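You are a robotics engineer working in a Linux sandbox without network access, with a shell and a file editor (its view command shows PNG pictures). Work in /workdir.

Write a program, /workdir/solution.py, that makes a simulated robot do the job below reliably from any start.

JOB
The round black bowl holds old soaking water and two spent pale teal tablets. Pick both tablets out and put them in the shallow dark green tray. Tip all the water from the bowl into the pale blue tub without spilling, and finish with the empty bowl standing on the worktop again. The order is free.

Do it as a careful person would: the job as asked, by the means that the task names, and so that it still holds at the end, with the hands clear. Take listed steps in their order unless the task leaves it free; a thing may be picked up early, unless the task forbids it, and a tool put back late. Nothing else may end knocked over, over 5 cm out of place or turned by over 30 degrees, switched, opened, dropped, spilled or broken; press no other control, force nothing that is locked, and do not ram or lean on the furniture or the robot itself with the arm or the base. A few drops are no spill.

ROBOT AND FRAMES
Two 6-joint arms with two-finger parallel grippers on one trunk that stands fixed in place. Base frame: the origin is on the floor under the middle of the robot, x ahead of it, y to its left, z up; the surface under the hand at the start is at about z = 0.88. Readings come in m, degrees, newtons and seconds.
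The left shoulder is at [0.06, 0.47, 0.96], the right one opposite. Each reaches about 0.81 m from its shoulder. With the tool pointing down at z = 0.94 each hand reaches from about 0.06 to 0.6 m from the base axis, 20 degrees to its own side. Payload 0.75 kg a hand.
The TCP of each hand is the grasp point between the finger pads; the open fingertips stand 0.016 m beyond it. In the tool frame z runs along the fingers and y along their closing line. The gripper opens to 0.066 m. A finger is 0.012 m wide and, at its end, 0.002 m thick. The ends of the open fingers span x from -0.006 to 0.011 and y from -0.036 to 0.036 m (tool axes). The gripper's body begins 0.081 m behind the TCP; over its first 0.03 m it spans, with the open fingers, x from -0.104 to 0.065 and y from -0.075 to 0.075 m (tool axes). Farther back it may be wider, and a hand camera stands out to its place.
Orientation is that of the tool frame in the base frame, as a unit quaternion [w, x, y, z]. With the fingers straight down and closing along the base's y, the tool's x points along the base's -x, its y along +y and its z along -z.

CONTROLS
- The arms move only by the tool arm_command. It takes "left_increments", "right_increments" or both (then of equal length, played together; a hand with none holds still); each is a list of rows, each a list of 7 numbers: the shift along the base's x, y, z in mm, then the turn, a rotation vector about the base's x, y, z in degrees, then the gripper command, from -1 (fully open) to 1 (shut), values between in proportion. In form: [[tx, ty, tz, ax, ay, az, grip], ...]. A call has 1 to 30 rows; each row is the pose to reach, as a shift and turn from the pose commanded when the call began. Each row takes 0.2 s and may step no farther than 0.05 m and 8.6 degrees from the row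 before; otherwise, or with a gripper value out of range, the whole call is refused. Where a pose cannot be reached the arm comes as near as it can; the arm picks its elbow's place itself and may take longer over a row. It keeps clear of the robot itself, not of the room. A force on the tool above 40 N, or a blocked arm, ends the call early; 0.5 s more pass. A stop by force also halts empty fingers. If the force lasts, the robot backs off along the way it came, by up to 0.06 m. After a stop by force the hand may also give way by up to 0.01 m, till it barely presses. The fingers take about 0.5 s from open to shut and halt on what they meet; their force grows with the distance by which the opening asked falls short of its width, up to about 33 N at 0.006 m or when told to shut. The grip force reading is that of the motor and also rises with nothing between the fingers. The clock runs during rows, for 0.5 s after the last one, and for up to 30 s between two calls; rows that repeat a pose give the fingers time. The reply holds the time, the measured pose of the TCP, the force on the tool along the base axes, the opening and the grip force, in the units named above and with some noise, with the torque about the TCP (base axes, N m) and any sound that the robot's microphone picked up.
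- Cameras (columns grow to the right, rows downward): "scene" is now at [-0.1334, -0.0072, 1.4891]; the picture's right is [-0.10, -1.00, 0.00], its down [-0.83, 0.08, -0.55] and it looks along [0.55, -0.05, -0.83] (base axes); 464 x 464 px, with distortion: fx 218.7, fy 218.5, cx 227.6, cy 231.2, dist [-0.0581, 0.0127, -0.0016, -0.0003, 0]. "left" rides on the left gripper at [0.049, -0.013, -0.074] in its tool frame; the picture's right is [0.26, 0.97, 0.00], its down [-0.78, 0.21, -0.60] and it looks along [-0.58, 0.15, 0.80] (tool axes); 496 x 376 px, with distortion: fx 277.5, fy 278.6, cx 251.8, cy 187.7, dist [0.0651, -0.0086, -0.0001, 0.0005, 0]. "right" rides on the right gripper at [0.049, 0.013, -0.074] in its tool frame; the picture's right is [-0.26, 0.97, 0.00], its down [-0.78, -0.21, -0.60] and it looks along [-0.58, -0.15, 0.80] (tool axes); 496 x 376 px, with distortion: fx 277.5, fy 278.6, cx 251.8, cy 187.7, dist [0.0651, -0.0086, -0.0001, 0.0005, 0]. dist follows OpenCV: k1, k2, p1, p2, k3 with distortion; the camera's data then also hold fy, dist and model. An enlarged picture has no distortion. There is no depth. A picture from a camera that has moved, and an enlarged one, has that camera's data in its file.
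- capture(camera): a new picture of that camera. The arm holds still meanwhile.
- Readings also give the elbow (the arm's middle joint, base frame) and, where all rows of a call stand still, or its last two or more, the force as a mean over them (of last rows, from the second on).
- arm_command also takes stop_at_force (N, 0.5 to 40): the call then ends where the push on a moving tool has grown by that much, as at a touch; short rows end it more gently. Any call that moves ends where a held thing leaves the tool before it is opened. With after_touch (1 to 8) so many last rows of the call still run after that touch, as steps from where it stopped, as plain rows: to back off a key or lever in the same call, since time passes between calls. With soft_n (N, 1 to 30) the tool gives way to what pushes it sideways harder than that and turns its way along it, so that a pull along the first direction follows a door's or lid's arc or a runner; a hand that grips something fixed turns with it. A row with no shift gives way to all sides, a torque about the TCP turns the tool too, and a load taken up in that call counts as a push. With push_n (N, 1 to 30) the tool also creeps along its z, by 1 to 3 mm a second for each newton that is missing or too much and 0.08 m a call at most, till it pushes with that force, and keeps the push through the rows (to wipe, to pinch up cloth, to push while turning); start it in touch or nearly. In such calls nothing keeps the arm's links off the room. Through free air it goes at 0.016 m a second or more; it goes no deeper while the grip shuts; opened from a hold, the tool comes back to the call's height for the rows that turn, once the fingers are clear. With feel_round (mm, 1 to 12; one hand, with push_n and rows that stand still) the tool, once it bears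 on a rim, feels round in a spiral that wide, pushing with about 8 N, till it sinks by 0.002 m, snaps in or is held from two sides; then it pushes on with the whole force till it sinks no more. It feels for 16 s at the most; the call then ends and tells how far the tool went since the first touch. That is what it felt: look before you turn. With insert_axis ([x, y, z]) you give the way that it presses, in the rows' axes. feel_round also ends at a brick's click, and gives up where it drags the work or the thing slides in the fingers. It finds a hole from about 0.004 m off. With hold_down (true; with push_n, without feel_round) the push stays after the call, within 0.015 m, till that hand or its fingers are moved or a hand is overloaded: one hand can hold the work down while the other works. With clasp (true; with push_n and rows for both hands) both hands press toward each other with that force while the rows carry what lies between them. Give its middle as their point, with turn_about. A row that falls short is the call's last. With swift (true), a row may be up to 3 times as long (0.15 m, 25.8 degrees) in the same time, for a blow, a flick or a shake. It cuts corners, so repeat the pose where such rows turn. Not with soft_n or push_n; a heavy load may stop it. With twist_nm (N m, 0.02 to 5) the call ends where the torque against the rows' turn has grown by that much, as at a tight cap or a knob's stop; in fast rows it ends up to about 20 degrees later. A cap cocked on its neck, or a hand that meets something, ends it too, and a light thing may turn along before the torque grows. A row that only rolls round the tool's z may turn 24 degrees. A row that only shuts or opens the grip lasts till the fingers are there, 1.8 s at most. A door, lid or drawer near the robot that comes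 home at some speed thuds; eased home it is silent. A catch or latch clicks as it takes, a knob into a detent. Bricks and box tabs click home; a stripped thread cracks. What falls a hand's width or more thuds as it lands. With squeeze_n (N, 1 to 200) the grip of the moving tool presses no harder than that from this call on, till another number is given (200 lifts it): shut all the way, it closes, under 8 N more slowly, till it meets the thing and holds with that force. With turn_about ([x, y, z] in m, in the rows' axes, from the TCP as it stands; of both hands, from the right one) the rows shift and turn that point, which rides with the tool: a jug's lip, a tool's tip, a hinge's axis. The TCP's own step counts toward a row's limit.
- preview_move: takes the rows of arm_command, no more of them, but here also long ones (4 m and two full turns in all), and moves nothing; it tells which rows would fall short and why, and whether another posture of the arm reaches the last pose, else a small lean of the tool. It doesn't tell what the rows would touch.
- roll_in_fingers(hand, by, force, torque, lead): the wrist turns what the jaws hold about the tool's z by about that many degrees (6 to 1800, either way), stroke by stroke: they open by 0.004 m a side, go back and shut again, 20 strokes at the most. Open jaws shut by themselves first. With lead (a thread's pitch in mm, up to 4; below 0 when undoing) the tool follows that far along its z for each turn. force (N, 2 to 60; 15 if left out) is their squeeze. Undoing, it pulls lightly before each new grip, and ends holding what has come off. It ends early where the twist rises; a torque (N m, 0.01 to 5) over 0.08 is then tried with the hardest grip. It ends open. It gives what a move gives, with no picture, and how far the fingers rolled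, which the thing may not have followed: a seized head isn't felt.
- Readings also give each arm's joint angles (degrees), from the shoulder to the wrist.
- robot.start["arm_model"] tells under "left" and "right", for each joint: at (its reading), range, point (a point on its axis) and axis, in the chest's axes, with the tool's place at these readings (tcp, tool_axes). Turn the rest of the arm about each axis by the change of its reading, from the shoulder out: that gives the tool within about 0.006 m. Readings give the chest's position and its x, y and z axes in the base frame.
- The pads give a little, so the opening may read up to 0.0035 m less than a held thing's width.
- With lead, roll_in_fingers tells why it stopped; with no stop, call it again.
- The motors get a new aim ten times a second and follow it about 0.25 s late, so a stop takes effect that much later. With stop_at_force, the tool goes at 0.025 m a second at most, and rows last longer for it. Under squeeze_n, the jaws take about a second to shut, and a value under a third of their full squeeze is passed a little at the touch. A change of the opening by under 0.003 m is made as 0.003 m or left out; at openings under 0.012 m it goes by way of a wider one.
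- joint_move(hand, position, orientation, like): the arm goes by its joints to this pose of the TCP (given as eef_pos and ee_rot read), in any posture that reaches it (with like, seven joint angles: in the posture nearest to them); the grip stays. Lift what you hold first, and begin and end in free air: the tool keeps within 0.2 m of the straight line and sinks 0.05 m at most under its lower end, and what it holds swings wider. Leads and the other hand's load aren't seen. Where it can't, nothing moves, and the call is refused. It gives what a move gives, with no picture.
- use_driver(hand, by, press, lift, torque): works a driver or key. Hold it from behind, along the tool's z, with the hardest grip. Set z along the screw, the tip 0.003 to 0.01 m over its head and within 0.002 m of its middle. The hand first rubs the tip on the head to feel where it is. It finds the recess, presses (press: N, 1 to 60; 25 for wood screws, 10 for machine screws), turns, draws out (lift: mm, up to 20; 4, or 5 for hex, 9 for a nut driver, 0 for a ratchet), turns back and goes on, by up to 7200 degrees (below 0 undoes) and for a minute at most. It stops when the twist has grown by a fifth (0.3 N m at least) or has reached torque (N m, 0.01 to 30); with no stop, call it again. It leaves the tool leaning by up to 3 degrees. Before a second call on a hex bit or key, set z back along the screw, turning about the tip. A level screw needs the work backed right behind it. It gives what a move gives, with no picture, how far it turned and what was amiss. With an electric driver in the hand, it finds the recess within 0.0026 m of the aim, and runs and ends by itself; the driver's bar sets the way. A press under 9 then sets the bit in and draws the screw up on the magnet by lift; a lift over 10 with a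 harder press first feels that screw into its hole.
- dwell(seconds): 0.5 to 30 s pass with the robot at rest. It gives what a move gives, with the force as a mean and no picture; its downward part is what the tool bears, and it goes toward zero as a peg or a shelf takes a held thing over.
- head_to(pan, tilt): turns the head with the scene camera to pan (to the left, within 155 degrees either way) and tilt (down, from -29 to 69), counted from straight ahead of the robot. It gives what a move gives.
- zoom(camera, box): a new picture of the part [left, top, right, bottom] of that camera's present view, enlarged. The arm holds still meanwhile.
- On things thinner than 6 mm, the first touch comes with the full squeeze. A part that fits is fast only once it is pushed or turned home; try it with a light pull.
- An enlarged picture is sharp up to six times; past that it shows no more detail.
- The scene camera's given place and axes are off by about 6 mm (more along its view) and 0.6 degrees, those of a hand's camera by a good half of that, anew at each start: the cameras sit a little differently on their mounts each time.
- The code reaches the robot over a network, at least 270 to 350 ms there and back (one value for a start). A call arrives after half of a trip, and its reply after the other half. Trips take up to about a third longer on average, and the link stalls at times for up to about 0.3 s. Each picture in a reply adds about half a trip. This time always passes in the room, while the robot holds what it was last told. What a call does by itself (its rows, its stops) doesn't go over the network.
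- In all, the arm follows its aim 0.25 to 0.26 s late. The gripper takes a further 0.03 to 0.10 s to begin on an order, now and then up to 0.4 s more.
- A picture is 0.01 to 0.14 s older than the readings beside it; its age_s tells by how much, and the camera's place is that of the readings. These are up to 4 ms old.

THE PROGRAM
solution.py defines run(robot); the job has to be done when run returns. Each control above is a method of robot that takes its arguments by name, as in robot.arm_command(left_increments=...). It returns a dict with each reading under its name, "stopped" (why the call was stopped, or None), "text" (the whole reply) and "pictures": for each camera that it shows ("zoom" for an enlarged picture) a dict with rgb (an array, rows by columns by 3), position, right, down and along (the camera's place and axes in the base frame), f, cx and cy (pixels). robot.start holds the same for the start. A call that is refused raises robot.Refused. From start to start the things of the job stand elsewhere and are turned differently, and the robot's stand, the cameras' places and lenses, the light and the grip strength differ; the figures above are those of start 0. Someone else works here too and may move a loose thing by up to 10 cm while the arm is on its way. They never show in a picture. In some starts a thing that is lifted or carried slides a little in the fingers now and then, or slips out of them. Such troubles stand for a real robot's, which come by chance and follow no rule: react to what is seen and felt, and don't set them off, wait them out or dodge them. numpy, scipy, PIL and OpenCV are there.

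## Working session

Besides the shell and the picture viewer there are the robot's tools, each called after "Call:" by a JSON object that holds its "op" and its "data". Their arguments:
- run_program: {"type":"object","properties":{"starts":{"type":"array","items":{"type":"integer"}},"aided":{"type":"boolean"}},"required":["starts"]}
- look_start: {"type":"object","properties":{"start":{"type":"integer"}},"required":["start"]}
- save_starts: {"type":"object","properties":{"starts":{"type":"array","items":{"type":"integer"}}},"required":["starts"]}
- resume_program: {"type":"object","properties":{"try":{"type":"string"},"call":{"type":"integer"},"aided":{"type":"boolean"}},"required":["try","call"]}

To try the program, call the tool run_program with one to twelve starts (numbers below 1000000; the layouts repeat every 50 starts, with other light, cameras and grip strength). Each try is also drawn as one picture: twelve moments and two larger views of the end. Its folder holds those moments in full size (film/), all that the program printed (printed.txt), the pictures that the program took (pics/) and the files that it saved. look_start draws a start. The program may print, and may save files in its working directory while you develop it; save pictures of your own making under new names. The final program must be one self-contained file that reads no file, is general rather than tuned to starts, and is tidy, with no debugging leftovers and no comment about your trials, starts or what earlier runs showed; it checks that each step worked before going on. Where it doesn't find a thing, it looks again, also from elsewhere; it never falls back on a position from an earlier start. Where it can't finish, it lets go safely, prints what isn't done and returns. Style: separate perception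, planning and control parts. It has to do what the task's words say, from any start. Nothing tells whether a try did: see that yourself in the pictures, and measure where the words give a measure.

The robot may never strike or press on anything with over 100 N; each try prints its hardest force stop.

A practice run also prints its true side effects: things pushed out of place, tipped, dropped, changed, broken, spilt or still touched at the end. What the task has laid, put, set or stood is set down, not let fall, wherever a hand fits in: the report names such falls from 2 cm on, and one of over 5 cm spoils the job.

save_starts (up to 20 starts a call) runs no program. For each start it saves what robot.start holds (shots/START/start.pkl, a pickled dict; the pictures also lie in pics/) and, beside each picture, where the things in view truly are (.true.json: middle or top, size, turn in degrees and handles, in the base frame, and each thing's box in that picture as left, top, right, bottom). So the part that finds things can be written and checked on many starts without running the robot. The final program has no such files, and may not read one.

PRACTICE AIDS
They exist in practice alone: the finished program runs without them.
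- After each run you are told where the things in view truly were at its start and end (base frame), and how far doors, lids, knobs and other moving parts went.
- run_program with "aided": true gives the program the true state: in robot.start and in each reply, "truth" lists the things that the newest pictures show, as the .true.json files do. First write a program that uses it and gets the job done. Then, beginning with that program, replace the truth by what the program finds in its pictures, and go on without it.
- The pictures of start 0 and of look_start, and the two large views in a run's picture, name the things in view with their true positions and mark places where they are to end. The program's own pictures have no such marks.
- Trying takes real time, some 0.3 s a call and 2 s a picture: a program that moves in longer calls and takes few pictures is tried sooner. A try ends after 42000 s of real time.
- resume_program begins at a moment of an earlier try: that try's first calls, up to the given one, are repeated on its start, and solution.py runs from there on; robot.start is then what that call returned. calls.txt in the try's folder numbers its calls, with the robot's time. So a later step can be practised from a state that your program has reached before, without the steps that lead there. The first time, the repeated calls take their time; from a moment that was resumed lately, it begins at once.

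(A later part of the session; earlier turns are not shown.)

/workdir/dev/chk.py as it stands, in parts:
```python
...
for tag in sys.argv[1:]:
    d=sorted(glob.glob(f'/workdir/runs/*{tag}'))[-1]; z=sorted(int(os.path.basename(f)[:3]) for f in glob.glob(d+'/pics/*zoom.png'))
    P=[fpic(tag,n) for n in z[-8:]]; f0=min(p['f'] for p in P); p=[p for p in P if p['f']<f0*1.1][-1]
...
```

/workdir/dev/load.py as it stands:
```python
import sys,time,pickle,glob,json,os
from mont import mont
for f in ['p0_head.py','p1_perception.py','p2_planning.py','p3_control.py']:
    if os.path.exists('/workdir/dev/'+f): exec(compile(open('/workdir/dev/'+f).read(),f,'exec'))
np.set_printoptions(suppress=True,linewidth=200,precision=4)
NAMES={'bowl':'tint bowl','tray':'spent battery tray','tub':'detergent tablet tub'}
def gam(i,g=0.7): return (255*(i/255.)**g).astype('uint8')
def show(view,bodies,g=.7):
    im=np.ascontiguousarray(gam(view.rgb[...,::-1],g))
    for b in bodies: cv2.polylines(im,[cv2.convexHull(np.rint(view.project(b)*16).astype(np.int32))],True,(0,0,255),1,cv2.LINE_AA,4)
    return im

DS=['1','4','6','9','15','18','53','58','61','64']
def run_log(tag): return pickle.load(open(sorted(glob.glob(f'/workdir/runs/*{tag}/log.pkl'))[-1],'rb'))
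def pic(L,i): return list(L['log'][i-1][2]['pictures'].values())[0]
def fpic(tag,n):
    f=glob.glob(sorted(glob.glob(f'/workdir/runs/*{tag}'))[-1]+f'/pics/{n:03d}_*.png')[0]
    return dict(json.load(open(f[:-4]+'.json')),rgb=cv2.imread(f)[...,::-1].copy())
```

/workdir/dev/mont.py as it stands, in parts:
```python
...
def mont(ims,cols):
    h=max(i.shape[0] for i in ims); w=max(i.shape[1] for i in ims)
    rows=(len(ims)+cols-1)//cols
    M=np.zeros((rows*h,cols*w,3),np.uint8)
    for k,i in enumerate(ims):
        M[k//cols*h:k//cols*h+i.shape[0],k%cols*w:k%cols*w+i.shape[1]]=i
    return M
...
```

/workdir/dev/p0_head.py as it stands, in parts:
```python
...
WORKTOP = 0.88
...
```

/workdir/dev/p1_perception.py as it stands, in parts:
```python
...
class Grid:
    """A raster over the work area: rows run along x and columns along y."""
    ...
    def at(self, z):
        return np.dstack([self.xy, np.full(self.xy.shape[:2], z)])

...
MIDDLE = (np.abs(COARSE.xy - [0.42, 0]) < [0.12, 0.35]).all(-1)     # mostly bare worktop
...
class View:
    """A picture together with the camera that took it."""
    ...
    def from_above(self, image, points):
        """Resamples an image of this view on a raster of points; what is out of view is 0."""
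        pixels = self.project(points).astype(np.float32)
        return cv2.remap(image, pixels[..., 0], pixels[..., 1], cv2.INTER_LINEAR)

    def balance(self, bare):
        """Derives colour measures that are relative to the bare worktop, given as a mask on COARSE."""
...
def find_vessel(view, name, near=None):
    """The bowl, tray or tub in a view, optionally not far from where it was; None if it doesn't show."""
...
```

Call:
{"op": "run_program", "data": {"starts": [26,27,28,29,30,31]}}

```text
start 26: the program ran to its end; ended at 500 s after 297 calls; force stops 0; side effects: none; picture: runs/044_start26/film.png
truly, at the start (base frame, m): cleaning tablet middle [0.356, 0.01, 0.888], turned 146.0 degrees; spent battery tray middle [0.426, 0.191, 0.895], turned 156.0 degrees; cleaning tablet middle [0.382, -0.008, 0.888], turned 146.0 degrees; tint bowl middle [0.369, 0.001, 0.91], turned 146.0 degrees; detergent tablet tub middle [0.386, -0.18, 0.897], turned -51.0 degrees; press-on nail holder middle [0.528, 0.23, 0.894], turned -90.0 degrees; heated hair brush middle [0.548, -0.23, 0.901], turned -90.0 degrees; heat mat middle [0.548, -0.23, 0.881], turned -90.0 degrees; nail lamp start button middle [0.543, 0.365, 0.968], slid to -0.0 (shut 0.0, open 0.003); heated hair brush switch middle [0.548, -0.321, 0.916], slid to -0.0 (shut 0.0, open 0.013); press-on nail holder middle [0.583, 0.23, 0.894], turned -90.0 degrees
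truly, at the end (base frame, m): cleaning tablet middle [0.391, 0.183, 0.887], turned 159.0 degrees; spent battery tray middle [0.426, 0.191, 0.895], turned 156.0 degrees; cleaning tablet middle [0.427, 0.192, 0.887], turned 146.0 degrees; tint bowl middle [0.368, 0.0, 0.91], turned 142.0 degrees; detergent tablet tub middle [0.386, -0.18, 0.897], turned -51.0 degrees; brush cup middle [0.398, -0.58, 0.928], turned 0.0 degrees; nail lamp start button middle [0.543, 0.365, 0.968], slid to -0.0 (shut 0.0, open 0.003); nail polish cap middle [0.546, 0.565, 0.936], turned -63.0 degrees; powder brush middle [0.37, -0.7, 0.888], turned 0.0 degrees; nail lamp middle [0.573, 0.41, 0.922], turned -90.0 degrees; nail polish cap middle [0.558, 0.61, 0.936], turned -72.0 degrees; comb middle [0.533, -0.5, 0.883], turned -90.0 degrees; nail polish bottle middle [0.546, 0.565, 0.905], turned -63.0 degrees; powder brush middle [0.37, -0.735, 0.888], turned 0.0 degrees; nail polish cap middle [0.546, 0.655, 0.936], turned -81.0 degrees; nail polish bottle middle [0.558, 0.61, 0.905], turned -72.0 degrees
truly, parts that move: nail lamp start button slides from 0 (shut) to 3 (open) mm: -0 at the start, -0 to -0 on the way, -0 at the end; heated hair brush switch slides from 0 (shut) to 13 (open) mm: -0 at the start, -0 to -0 on the way, -0 at the end; wax warmer dial turns from 0 (shut) to 240 (open) degrees: 0 at the start, 0 to 0 on the way, 0 at the end; powder compact lid turns from 0 (shut) to 125 (open) degrees: -0 at the start, -0 to -0 on the way, -0 at the end; brush washer start button slides from 0 (shut) to 3 (open) mm: -0 at the start, -0 to -0 on the way, -0 at the end; felt bit turns from 0 (shut) to 360 (open) degrees: -0 at the start, -0 to -0 on the way, -0 at the end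; make-up mirror switch slides from 0 (shut) to 13 (open) mm: 0 at the start, 0 to 0 on the way, 0 at the end; make-up mirror head turns from 0 (shut) to 30 (open) degrees: 0 at the start, 0 to 0 on the way, 0 at the end
Done.

start 27: the program ran to its end; ended at 383 s after 234 calls; force stops 0; side effects: none; picture: runs/044_start27/film.png
truly, at the start (base frame, m): cleaning tablet middle [0.376, 0.11, 0.888], turned 117.0 degrees; spent battery tray middle [0.569, 0.029, 0.895], turned 53.0 degrees; cleaning tablet middle [0.39, 0.082, 0.888], turned 117.0 degrees; tint bowl middle [0.383, 0.096, 0.91], turned 117.0 degrees; detergent tablet tub middle [0.451, -0.178, 0.897], turned 124.0 degrees; press-on nail holder middle [0.578, 0.23, 0.894], turned -90.0 degrees; heated hair brush middle [0.598, -0.23, 0.901], turned -90.0 degrees; heat mat middle [0.598, -0.23, 0.881], turned -90.0 degrees
truly, at the end (base frame, m): cleaning tablet middle [0.564, 0.024, 0.887], turned 136.0 degrees; spent battery tray middle [0.569, 0.029, 0.895], turned 53.0 degrees; cleaning tablet middle [0.601, 0.033, 0.887], turned 172.0 degrees; tint bowl middle [0.378, 0.088, 0.91], turned 113.0 degrees; detergent tablet tub middle [0.451, -0.178, 0.897], turned 124.0 degrees; brush cup middle [0.448, -0.58, 0.928], turned 0.0 degrees; powder brush middle [0.42, -0.7, 0.888], turned 0.0 degrees; nail polish cap middle [0.596, 0.565, 0.936], turned -63.0 degrees; powder brush middle [0.42, -0.735, 0.888], turned 0.0 degrees; comb middle [0.583, -0.5, 0.883], turned -90.0 degrees; nail polish cap middle [0.608, 0.61, 0.936], turned -72.0 degrees; nail polish bottle middle [0.596, 0.565, 0.905], turned -63.0 degrees; nail lamp middle [0.623, 0.41, 0.922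], turned -90.0 degrees; nail polish cap middle [0.596, 0.655, 0.936], turned -81.0 degrees; nail polish bottle middle [0.608, 0.61, 0.905], turned -72.0 degrees; nail polish bottle middle [0.596, 0.655, 0.905], turned -81.0 degrees
truly, parts that move: nail lamp start button slides from 0 (shut) to 3 (open) mm: -0 at the start, -0 to -0 on the way, -0 at the end; heated hair brush switch slides from 0 (shut) to 13 (open) mm: -0 at the start, -0 to -0 on the way, -0 at the end; powder compact lid turns from 0 (shut) to 125 (open) degrees: -0 at the start, -0 to -0 on the way, -0 at the end; make-up mirror switch slides from 0 (shut) to 13 (open) mm: 0 at the start, 0 to 0 on the way, 0 at the end; brush washer start button slides from 0 (shut) to 3 (open) mm: -0 at the start, -0 to -0 on the way, -0 at the end; make-up mirror head turns from 0 (shut) to 30 (open) degrees: 0 at the start, 0 to 0 on the way, 0 at the end; scrub disc turns from 0 (shut) to 360 (open) degrees: -0 at the start, -0 to -0 on the way, -0 at the end; felt bit turns from 0 (shut) to 360 (open) degrees: -0 at the start, -0 to -0 on the way, -0 at the end
Done.

start 28: the program ran to its end; ended at 382 s after 231 calls; force stops 0; side effects: something was spilt; picture: runs/044_start28/film.png
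truly, at the start (base frame, m): cleaning tablet middle [0.33, 0.071, 0.888], turned 169.0 degrees; spent battery tray middle [0.541, 0.078, 0.895], turned 60.0 degrees; cleaning tablet middle [0.362, 0.065, 0.888], turned 169.0 degrees; tint bowl middle [0.346, 0.068, 0.91], turned 169.0 degrees; detergent tablet tub middle [0.459, -0.108, 0.897], turned 54.0 degrees; press-on nail holder middle [0.578, 0.23, 0.894], turned -90.0 degrees; heated hair brush middle [0.598, -0.23, 0.901], turned -90.0 degrees; heat mat middle [0.598, -0.23, 0.881], turned -90.0 degrees
truly, at the end (base frame, m): cleaning tablet middle [0.551, 0.046, 0.887], turned 103.0 degrees; spent battery tray middle [0.541, 0.078, 0.895], turned 60.0 degrees; cleaning tablet middle [0.54, 0.079, 0.887], turned 149.0 degrees; tint bowl middle [0.346, 0.06, 0.91], turned 161.0 degrees; detergent tablet tub middle [0.459, -0.108, 0.897], turned 54.0 degrees; brush cup middle [0.448, -0.58, 0.928], turned 0.0 degrees; powder brush middle [0.42, -0.7, 0.888], turned 0.0 degrees; powder brush middle [0.42, -0.735, 0.888], turned 0.0 degrees; nail polish cap middle [0.596, 0.565, 0.936], turned -63.0 degrees; comb middle [0.583, -0.5, 0.883], turned -90.0 degrees; nail polish cap middle [0.608, 0.61, 0.936], turned -72.0 degrees; heated hair brush switch middle [0.598, -0.321, 0.916], slid to -0.0 (shut 0.0, open 0.013); nail polish bottle middle [0.596, 0.565, 0.905], turned -63.0 degrees; nail lamp middle [0.623, 0.41, 0.922], turned -90.0 degrees; nail polish cap middle [0.596, 0.655, 0.936], turned -81.0 degrees; nail polish bottle middle [0.608, 0.61, 0.905], turned -72.0 degrees
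truly, parts that move: nail lamp start button slides from 0 (shut) to 3 (open) mm: -0 at the start, -0 to -0 on the way, -0 at the end; heated hair brush switch slides from 0 (shut) to 13 (open) mm: -0 at the start, -0 to -0 on the way, -0 at the end; powder compact lid turns from 0 (shut) to 125 (open) degrees: -0 at the start, -0 to -0 on the way, -0 at the end; make-up mirror switch slides from 0 (shut) to 13 (open) mm: 0 at the start, 0 to 0 on the way, 0 at the end; brush washer start button slides from 0 (shut) to 3 (open) mm: -0 at the start, -0 to -0 on the way, -0 at the end; make-up mirror head turns from 0 (shut) to 30 (open) degrees: 0 at the start, 0 to 0 on the way, 0 at the end; felt bit turns from 0 (shut) to 360 (open) degrees: -0 at the start, -0 to -0 on the way, -0 at the end; scrub disc turns from 0 (shut) to 360 (open) degrees: -0 at the start, -0 to -0 on the way, -0 at the end
Done.

start 29: the program ran to its end; ended at 529 s after 304 calls; force stops 1, the hardest at 40 N; side effects: none; picture: runs/044_start29/film.png
truly, at the start (base frame, m): cleaning tablet middle [0.334, 0.147, 0.888], turned 131.0 degrees; spent battery tray middle [0.566, 0.141, 0.895], turned 164.0 degrees; cleaning tablet middle [0.354, 0.123, 0.888], turned 131.0 degrees; tint bowl middle [0.344, 0.135, 0.91], turned 131.0 degrees; detergent tablet tub middle [0.444, -0.154, 0.897], turned -63.0 degrees; press-on nail holder middle [0.578, 0.28, 0.894], turned -90.0 degrees; nail lamp start button middle [0.593, 0.415, 0.968], slid to -0.0 (shut 0.0, open 0.003); heated hair brush middle [0.598, -0.18, 0.901], turned -90.0 degrees; press-on nail holder middle [0.633, 0.28, 0.894], turned -90.0 degrees; heat mat middle [0.598, -0.18, 0.881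], turned -90.0 degrees; heated hair brush switch middle [0.598, -0.271, 0.916], slid to -0.0 (shut 0.0, open 0.013)
truly, at the end (base frame, m): cleaning tablet middle [0.538, 0.156, 0.887], turned 156.0 degrees; spent battery tray middle [0.566, 0.141, 0.895], turned 165.0 degrees; cleaning tablet middle [0.57, 0.134, 0.887], turned 151.0 degrees; tint bowl middle [0.351, 0.1, 0.91], turned 141.0 degrees; detergent tablet tub middle [0.444, -0.154, 0.897], turned -63.0 degrees; brush cup middle [0.448, -0.53, 0.928], turned 0.0 degrees; powder brush middle [0.42, -0.65, 0.888], turned 0.0 degrees; powder brush middle [0.42, -0.685, 0.888], turned 0.0 degrees; nail lamp start button middle [0.593, 0.415, 0.968], slid to -0.0 (shut 0.0, open 0.003); comb middle [0.583, -0.45, 0.883], turned -90.0 degrees; nail polish cap middle [0.596, 0.615, 0.936], turned -63.0 degrees; nail lamp middle [0.623, 0.46, 0.922], turned -90.0 degrees; nail polish bottle middle [0.596, 0.615, 0.905], turned -63.0 degrees; nail polish cap middle [0.608, 0.66, 0.936], turned -72.0 degrees; press-on nail holder middle [0.578, 0.28, 0.894], turned -90.0 degrees
truly, parts that move: nail lamp start button slides from 0 (shut) to 3 (open) mm: -0 at the start, -0 to -0 on the way, -0 at the end; heated hair brush switch slides from 0 (shut) to 13 (open) mm: -0 at the start, -0 to -0 on the way, -0 at the end; powder compact lid turns from 0 (shut) to 125 (open) degrees: -0 at the start, -0 to -0 on the way, -0 at the end; make-up mirror switch slides from 0 (shut) to 13 (open) mm: 0 at the start, 0 to 0 on the way, 0 at the end; brush washer start button slides from 0 (shut) to 3 (open) mm: -0 at the start, -0 to -0 on the way, -0 at the end; make-up mirror head turns from 0 (shut) to 30 (open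) degrees: 0 at the start, 0 to 0 on the way, 0 at the end; felt bit turns from 0 (shut) to 360 (open) degrees: -0 at the start, -0 to -0 on the way, -0 at the end; scrub disc turns from 0 (shut) to 360 (open) degrees: -0 at the start, -0 to -0 on the way, -0 at the end
Setback: the right arm was stopped: stopped in row 3 (right hand): the force on the tool passed its limit at 40 N (the readings are from after the stop); the commanded pose is now the measured one
Done.

start 30: the program ran to its end; ended at 400 s after 229 calls; force stops 0; side effects: none; picture: runs/044_start30/film.png
truly, at the start (base frame, m): cleaning tablet middle [0.31, 0.011, 0.888], turned -108.0 degrees; spent battery tray middle [0.423, 0.173, 0.895], turned 0.0 degrees; cleaning tablet middle [0.32, 0.041, 0.888], turned -108.0 degrees; tint bowl middle [0.315, 0.026, 0.91], turned -108.0 degrees; detergent tablet tub middle [0.316, -0.121, 0.897], turned -11.0 degrees; brush cup middle [0.398, -0.58, 0.928], turned 0.0 degrees; powder brush middle [0.37, -0.7, 0.888], turned 0.0 degrees; comb middle [0.533, -0.5, 0.883], turned -90.0 degrees; powder brush middle [0.37, -0.735, 0.888], turned 0.0 degrees; press-on nail holder middle [0.528, 0.23, 0.894], turned -90.0 degrees; nail lamp start button middle [0.543, 0.365, 0.968], slid to -0.0 (shut 0.0, open 0.003); press-on nail holder middle [0.583, 0.23, 0.894], turned -90.0 degrees; wig stand middle [0.728, -0.4, 1.048], turned -90.0 degrees; heat mat middle [0.548, -0.23, 0.881], turned -90.0 degrees; heated hair brush middle [0.548, -0.23, 0.901], turned -90.0 degrees
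truly, at the end (base frame, m): cleaning tablet middle [0.422, 0.172, 0.887], turned -127.0 degrees; spent battery tray middle [0.423, 0.173, 0.895], turned 0.0 degrees; cleaning tablet middle [0.449, 0.194, 0.887], turned -167.0 degrees; tint bowl middle [0.322, 0.023, 0.91], turned -107.0 degrees; detergent tablet tub middle [0.316, -0.121, 0.897], turned -11.0 degrees; brush cup middle [0.398, -0.58, 0.928], turned 0.0 degrees; nail polish cap middle [0.546, 0.565, 0.936], turned -63.0 degrees; powder brush middle [0.37, -0.7, 0.888], turned 0.0 degrees; comb middle [0.533, -0.5, 0.883], turned -90.0 degrees; nail polish cap middle [0.558, 0.61, 0.936], turned -72.0 degrees; nail polish bottle middle [0.546, 0.565, 0.905], turned -63.0 degrees; nail lamp middle [0.573, 0.41, 0.922], turned -90.0 degrees; nail polish cap middle [0.546, 0.655, 0.936], turned -81.0 degrees; powder brush middle [0.37, -0.735, 0.888], turned 0.0 degrees; nail polish bottle middle [0.558, 0.61, 0.905], turned -72.0 degrees; nail polish bottle middle [0.546, 0.655, 0.905], turned -81.0 degrees
truly, parts that move: nail lamp start button slides from 0 (shut) to 3 (open) mm: -0 at the start, -0 to -0 on the way, -0 at the end; heated hair brush switch slides from 0 (shut) to 13 (open) mm: -0 at the start, -0 to -0 on the way, -0 at the end; wax warmer dial turns from 0 (shut) to 240 (open) degrees: 0 at the start, 0 to 0 on the way, 0 at the end; powder compact lid turns from 0 (shut) to 125 (open) degrees: -0 at the start, -0 to -0 on the way, -0 at the end; right vanity bench cupboard door turns from 0 (shut) to 94 (open) degrees: 0 at the start, 0 to 0 on the way, 0 at the end; make-up mirror head turns from 0 (shut) to 30 (open) degrees: 0 at the start, 0 to 0 on the way, 0 at the end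; felt bit turns from 0 (shut) to 360 (open) degrees: -0 at the start, -0 to -0 on the way, -0 at the end; brush washer start button slides from 0 (shut) to 3 (open) mm: -0 at the start, -0 to -0 on the way, -0 at the end
Done.

start 31: the program ran to its end; ended at 381 s after 233 calls; force stops 0; side effects: none; picture: runs/044_start31/film.png
truly, at the start (base frame, m): cleaning tablet middle [0.432, 0.104, 0.888], turned 92.0 degrees; spent battery tray middle [0.558, 0.13, 0.895], turned 89.0 degrees; cleaning tablet middle [0.432, 0.072, 0.888], turned 92.0 degrees; tint bowl middle [0.432, 0.088, 0.91], turned 91.0 degrees; detergent tablet tub middle [0.448, -0.127, 0.897], turned 168.0 degrees; brush cup middle [0.548, -0.63, 0.928], turned 0.0 degrees; powder brush middle [0.52, -0.75, 0.888], turned 0.0 degrees
truly, at the end (base frame, m): cleaning tablet middle [0.542, 0.146, 0.887], turned 52.0 degrees; spent battery tray middle [0.558, 0.13, 0.895], turned 89.0 degrees; cleaning tablet middle [0.563, 0.116, 0.887], turned 126.0 degrees; tint bowl middle [0.423, 0.074, 0.91], turned 85.0 degrees; detergent tablet tub middle [0.448, -0.127, 0.897], turned 168.0 degrees; brush cup middle [0.548, -0.63, 0.928], turned 0.0 degrees; powder brush middle [0.52, -0.75, 0.888], turned 0.0 degrees
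truly, parts that move: hair clip jaw turns from 0 (shut) to 20 (open) degrees: -0 at the start, -0 to -0 on the way, -0 at the end; nail lamp start button slides from 0 (shut) to 3 (open) mm: -0 at the start, -0 to -0 on the way, -0 at the end; powder compact lid turns from 0 (shut) to 125 (open) degrees: -0 at the start, -0 to -0 on the way, -0 at the end; make-up mirror head turns from 0 (shut) to 30 (open) degrees: 0 at the start, 0 to 0 on the way, 0 at the end; brush washer start button slides from 0 (shut) to 3 (open) mm: -0 at the start, -0 to -0 on the way, -0 at the end; aloe gel pump slides from 0 (shut) to 13 (open) mm: -0 at the start, -0 to -0 on the way, -0 at the end; make-up mirror switch slides from 0 (shut) to 13 (open) mm: 0 at the start, 0 to 0 on the way, 0 at the end; left vanity bench cupboard door turns from 0 (shut) to 94 (open) degrees: 0 at the start, 0 to 0 on the way, 0 at the end
Done.
```

```bash
cd /workdir/dev; cat > spl.py <<'EOF'
# spl.py RUN.. : splash marks round the tub, from the first and last work-area zooms (works on unaided runs)
from load import *
ims=[]
for tag in sys.argv[1:]:
    d=sorted(glob.glob(f'/workdir/runs/*{tag}'))[-1]; z=sorted(int(os.path.basename(f)[:3]) for f in glob.glob(d+'/pics/*zoom.png'))
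    P=[fpic(tag,n) for n in z[:3]+z[-8:]]; f0=min(p['f'] for p in P); W=[p for p in P if p['f']<f0*1.1]
    a,b=View(W[0]).balance(MIDDLE),View(W[-1]).balance(MIDDLE); c=find_vessel(a,'tub').foot+[0,.06,0]
    G=Grid(.0008,c[:2]-[.17,.2],c[:2]+[.17,.2]).at(WORKTOP)
    A,B=[v.from_above(v.brightness,G)[::-1,::-1] for v in (a,b)]
    d=B/(A+.05); d=d-cv2.GaussianBlur(d,(0,0),8)
    ims+=[np.dstack([np.clip(B*150,0,255)]*3).astype('uint8'),np.dstack([np.clip(128+d*700,0,255)]*3).astype('uint8')]
    cv2.putText(ims[-1],tag,(5,18),0,.6,(0,255,255),2)
cv2.imwrite('v.png',mont(ims[::2]+ims[1::2],len(ims)//2) if len(ims)<=6 else mont(ims[1::2],3))
EOF
python3 spl.py 044_start28 044_start27 044_start29; sed -n 150,231p ../runs/044_start28/calls.txt | cut -c1-60 | tr '\n' '|' | cut -c1-2500
```

```text
150 234.7 s arm_command|151 236.0 s arm_command|152 237.3 s arm_command|153 238.6 s arm_command|154 240.4 s arm_command|155 242.1 s arm_command|156 243.8 s arm_command|157 245.5 s arm_command|158 247.1 s arm_command|159 263.0 s dwell|160 265.5 s arm_command|161 266.8 s arm_command|162 268.1 s arm_command|163 268.4 s zoom|164 270.5 s arm_command|165 272.4 s arm_command|166 274.3 s arm_command|167 276.2 s arm_command|168 278.0 s arm_command|169 279.9 s arm_command|170 281.8 s arm_command|171 282.1 s zoom|172 284.1 s arm_command|173 285.8 s arm_command|174 287.5 s arm_command|175 289.1 s arm_command|176 290.8 s arm_command|177 292.5 s arm_command|178 294.2 s arm_command|179 294.6 s capture|180 296.2 s arm_command|181 296.6 s zoom|182 299.4 s arm_command|183 301.4 s arm_command|184 301.8 s zoom|185 303.4 s arm_command|186 304.7 s arm_command|187 305.9 s arm_command|188 308.4 s arm_command|189 310.4 s arm_command|190 314.3 s dwell|191 316.6 s arm_command|192 319.0 s arm_command|193 321.3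 s arm_command|194 323.6 s arm_command|195 325.8 s arm_command|196 327.4 s arm_command|197 328.7 s arm_command|198 330.6 s arm_command|199 332.4 s arm_command|200 334.3 s arm_command|201 336.2 s arm_command|202 338.0 s arm_command|203 339.9 s arm_command|204 341.8 s arm_command|205 343.1 s arm_command|206 343.4 s zoom|207 345.6 s arm_command|208 346.9 s arm_command|209 348.1 s arm_command|210 349.6 s arm_command|211 350.9 s arm_command|212 352.1 s arm_command|213 353.4 s arm_command|214 354.7 s arm_command|215 356.0 s arm_command|216 357.2 s arm_command|217 358.5 s arm_command|218 359.7 s arm_command|219 361.0 s arm_command|220 362.7 s arm_command|221 364.4 s arm_command|222 366.3 s arm_command|223 368.1 s arm_command|224 370.6 s arm_command|225 372.1 s arm_command|226 373.3 s arm_command|227 378.4 s arm_command|228 380.1 s arm_command|229 380.4 s zoom|230 381.2 s zoom|231 381.9 s zoom|
```

View /workdir/dev/v.png

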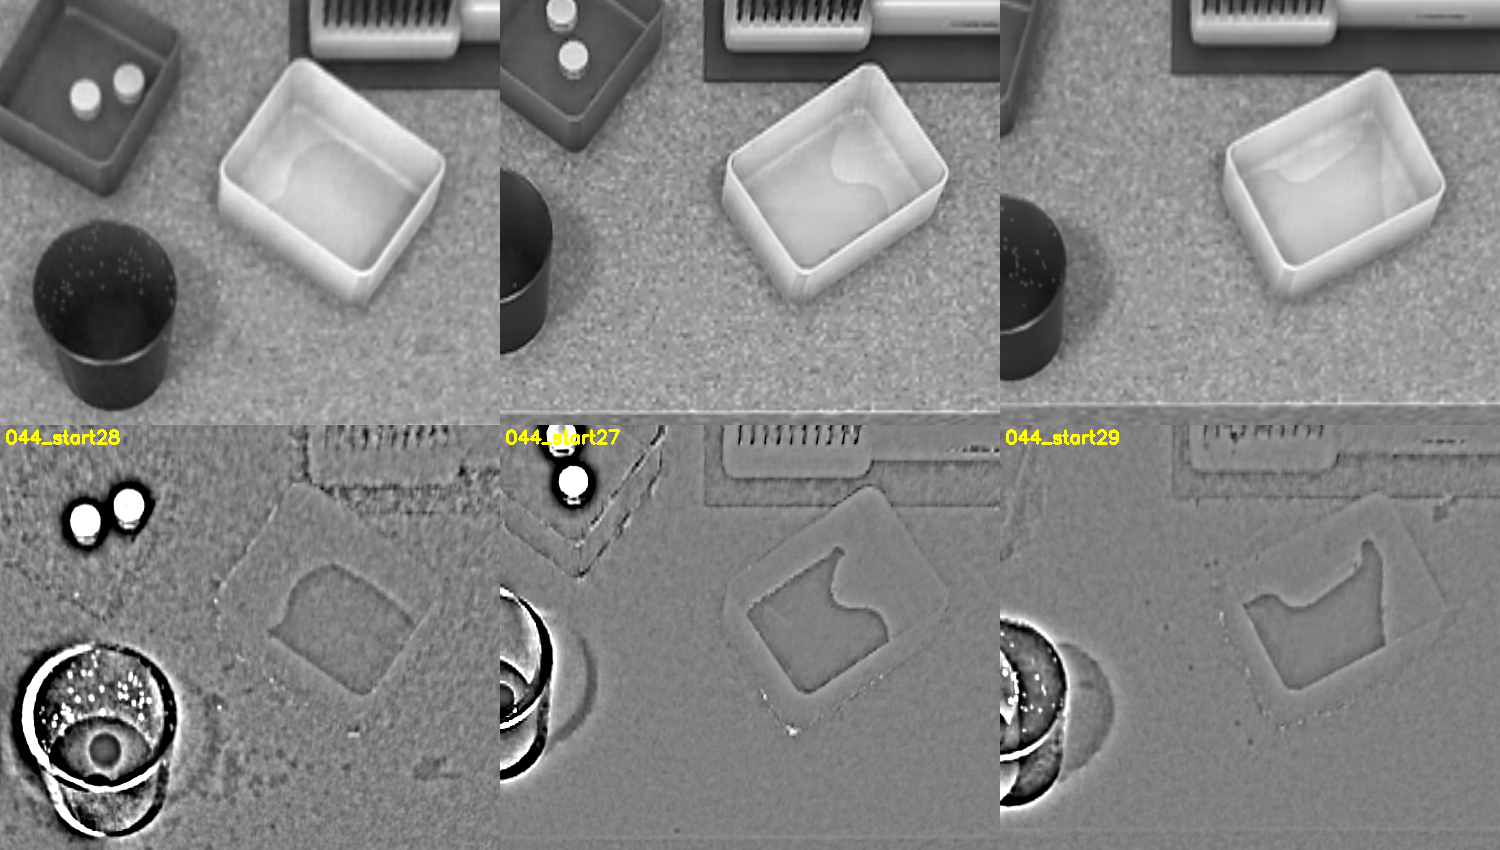

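```bash
cd /workdir; ls; ls dev | head -150
```

```text
dev
pics
runs
shots
solution.py
start0
bak14
bak17
bak25
bak29
bak33
bak37
bak43
bak44
calls.py
calls4.pkl
chk.py
dev_log.py
e1.py
e2.py
e3.py
e4.py
e5.py
ed.py
exp1.py
exp2.py
fd.pkl
fp.py
held_017_start1.pkl
held_025_start4.pkl
held_025_start8.pkl
held_029_start12.pkl
held_029_start54.pkl
hheld_a.pkl
hheld_b.pkl
hheld_c.pkl
hheld_d.pkl
kin
kin.py
lib.py
load.py
m0.png
m1.png
mc.py
mc_a.txt
mc_b.txt
mk.sh
mkheld.py
mkheld2.py
mkheld3.py
mkkin.py
mkres.py
mkset.py
mont.py
notes.py
o1.txt
o2.txt
p0_head.py
p1_perception.py
p2_planning.py
p3_control.py
pics.py
ps.py
queue.txt
reg.py
regs003.pkl
replay.py
rp.py
s_after.py
s_do.py
s_dp.py
s_pour.py
s_reset.py
s_sl.py
s_sl2.py
s_slid.py
s_var.py
s_wall.py
s_watch.py
s_wedge.py
sets
sheld_025_start4.pkl
sheld_029_start54.pkl
sheld_031_start17.pkl
sheld_033_start15.pkl
sheld_033_start52.pkl
spl.py
t1.py
t10.py
t11.py
t12.py
t13.py
t14.py
t15.py
t16.py
t17.py
t18.py
t19.py
t2.py
t20.py
t21.py
t22.py
t23.py
t24.py
t25.py
t26.py
t27.py
t28.py
t29.py
t3.py
t30.py
t31.py
t32.py
t33.py
t34.py
t35.py
t36.py
t37.py
t38.py
t39.py
t4.py
t40.py
t41.py
t42.py
t43.py
t44.py
t45.py
t46.py
t47.py
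t48.py
t49.py
t5.py
t50.py
t51.py
t52.py
t53.py
t54.py
t55.py
t56.py
t57.py
t58.py
t59.py
t6.py
t60.py
t61.py
t62.py
t63.py
t64.py
t65.py
t66.py
t67.py
t68.py
t69.py
t7.py
t70.py
t71.py
```

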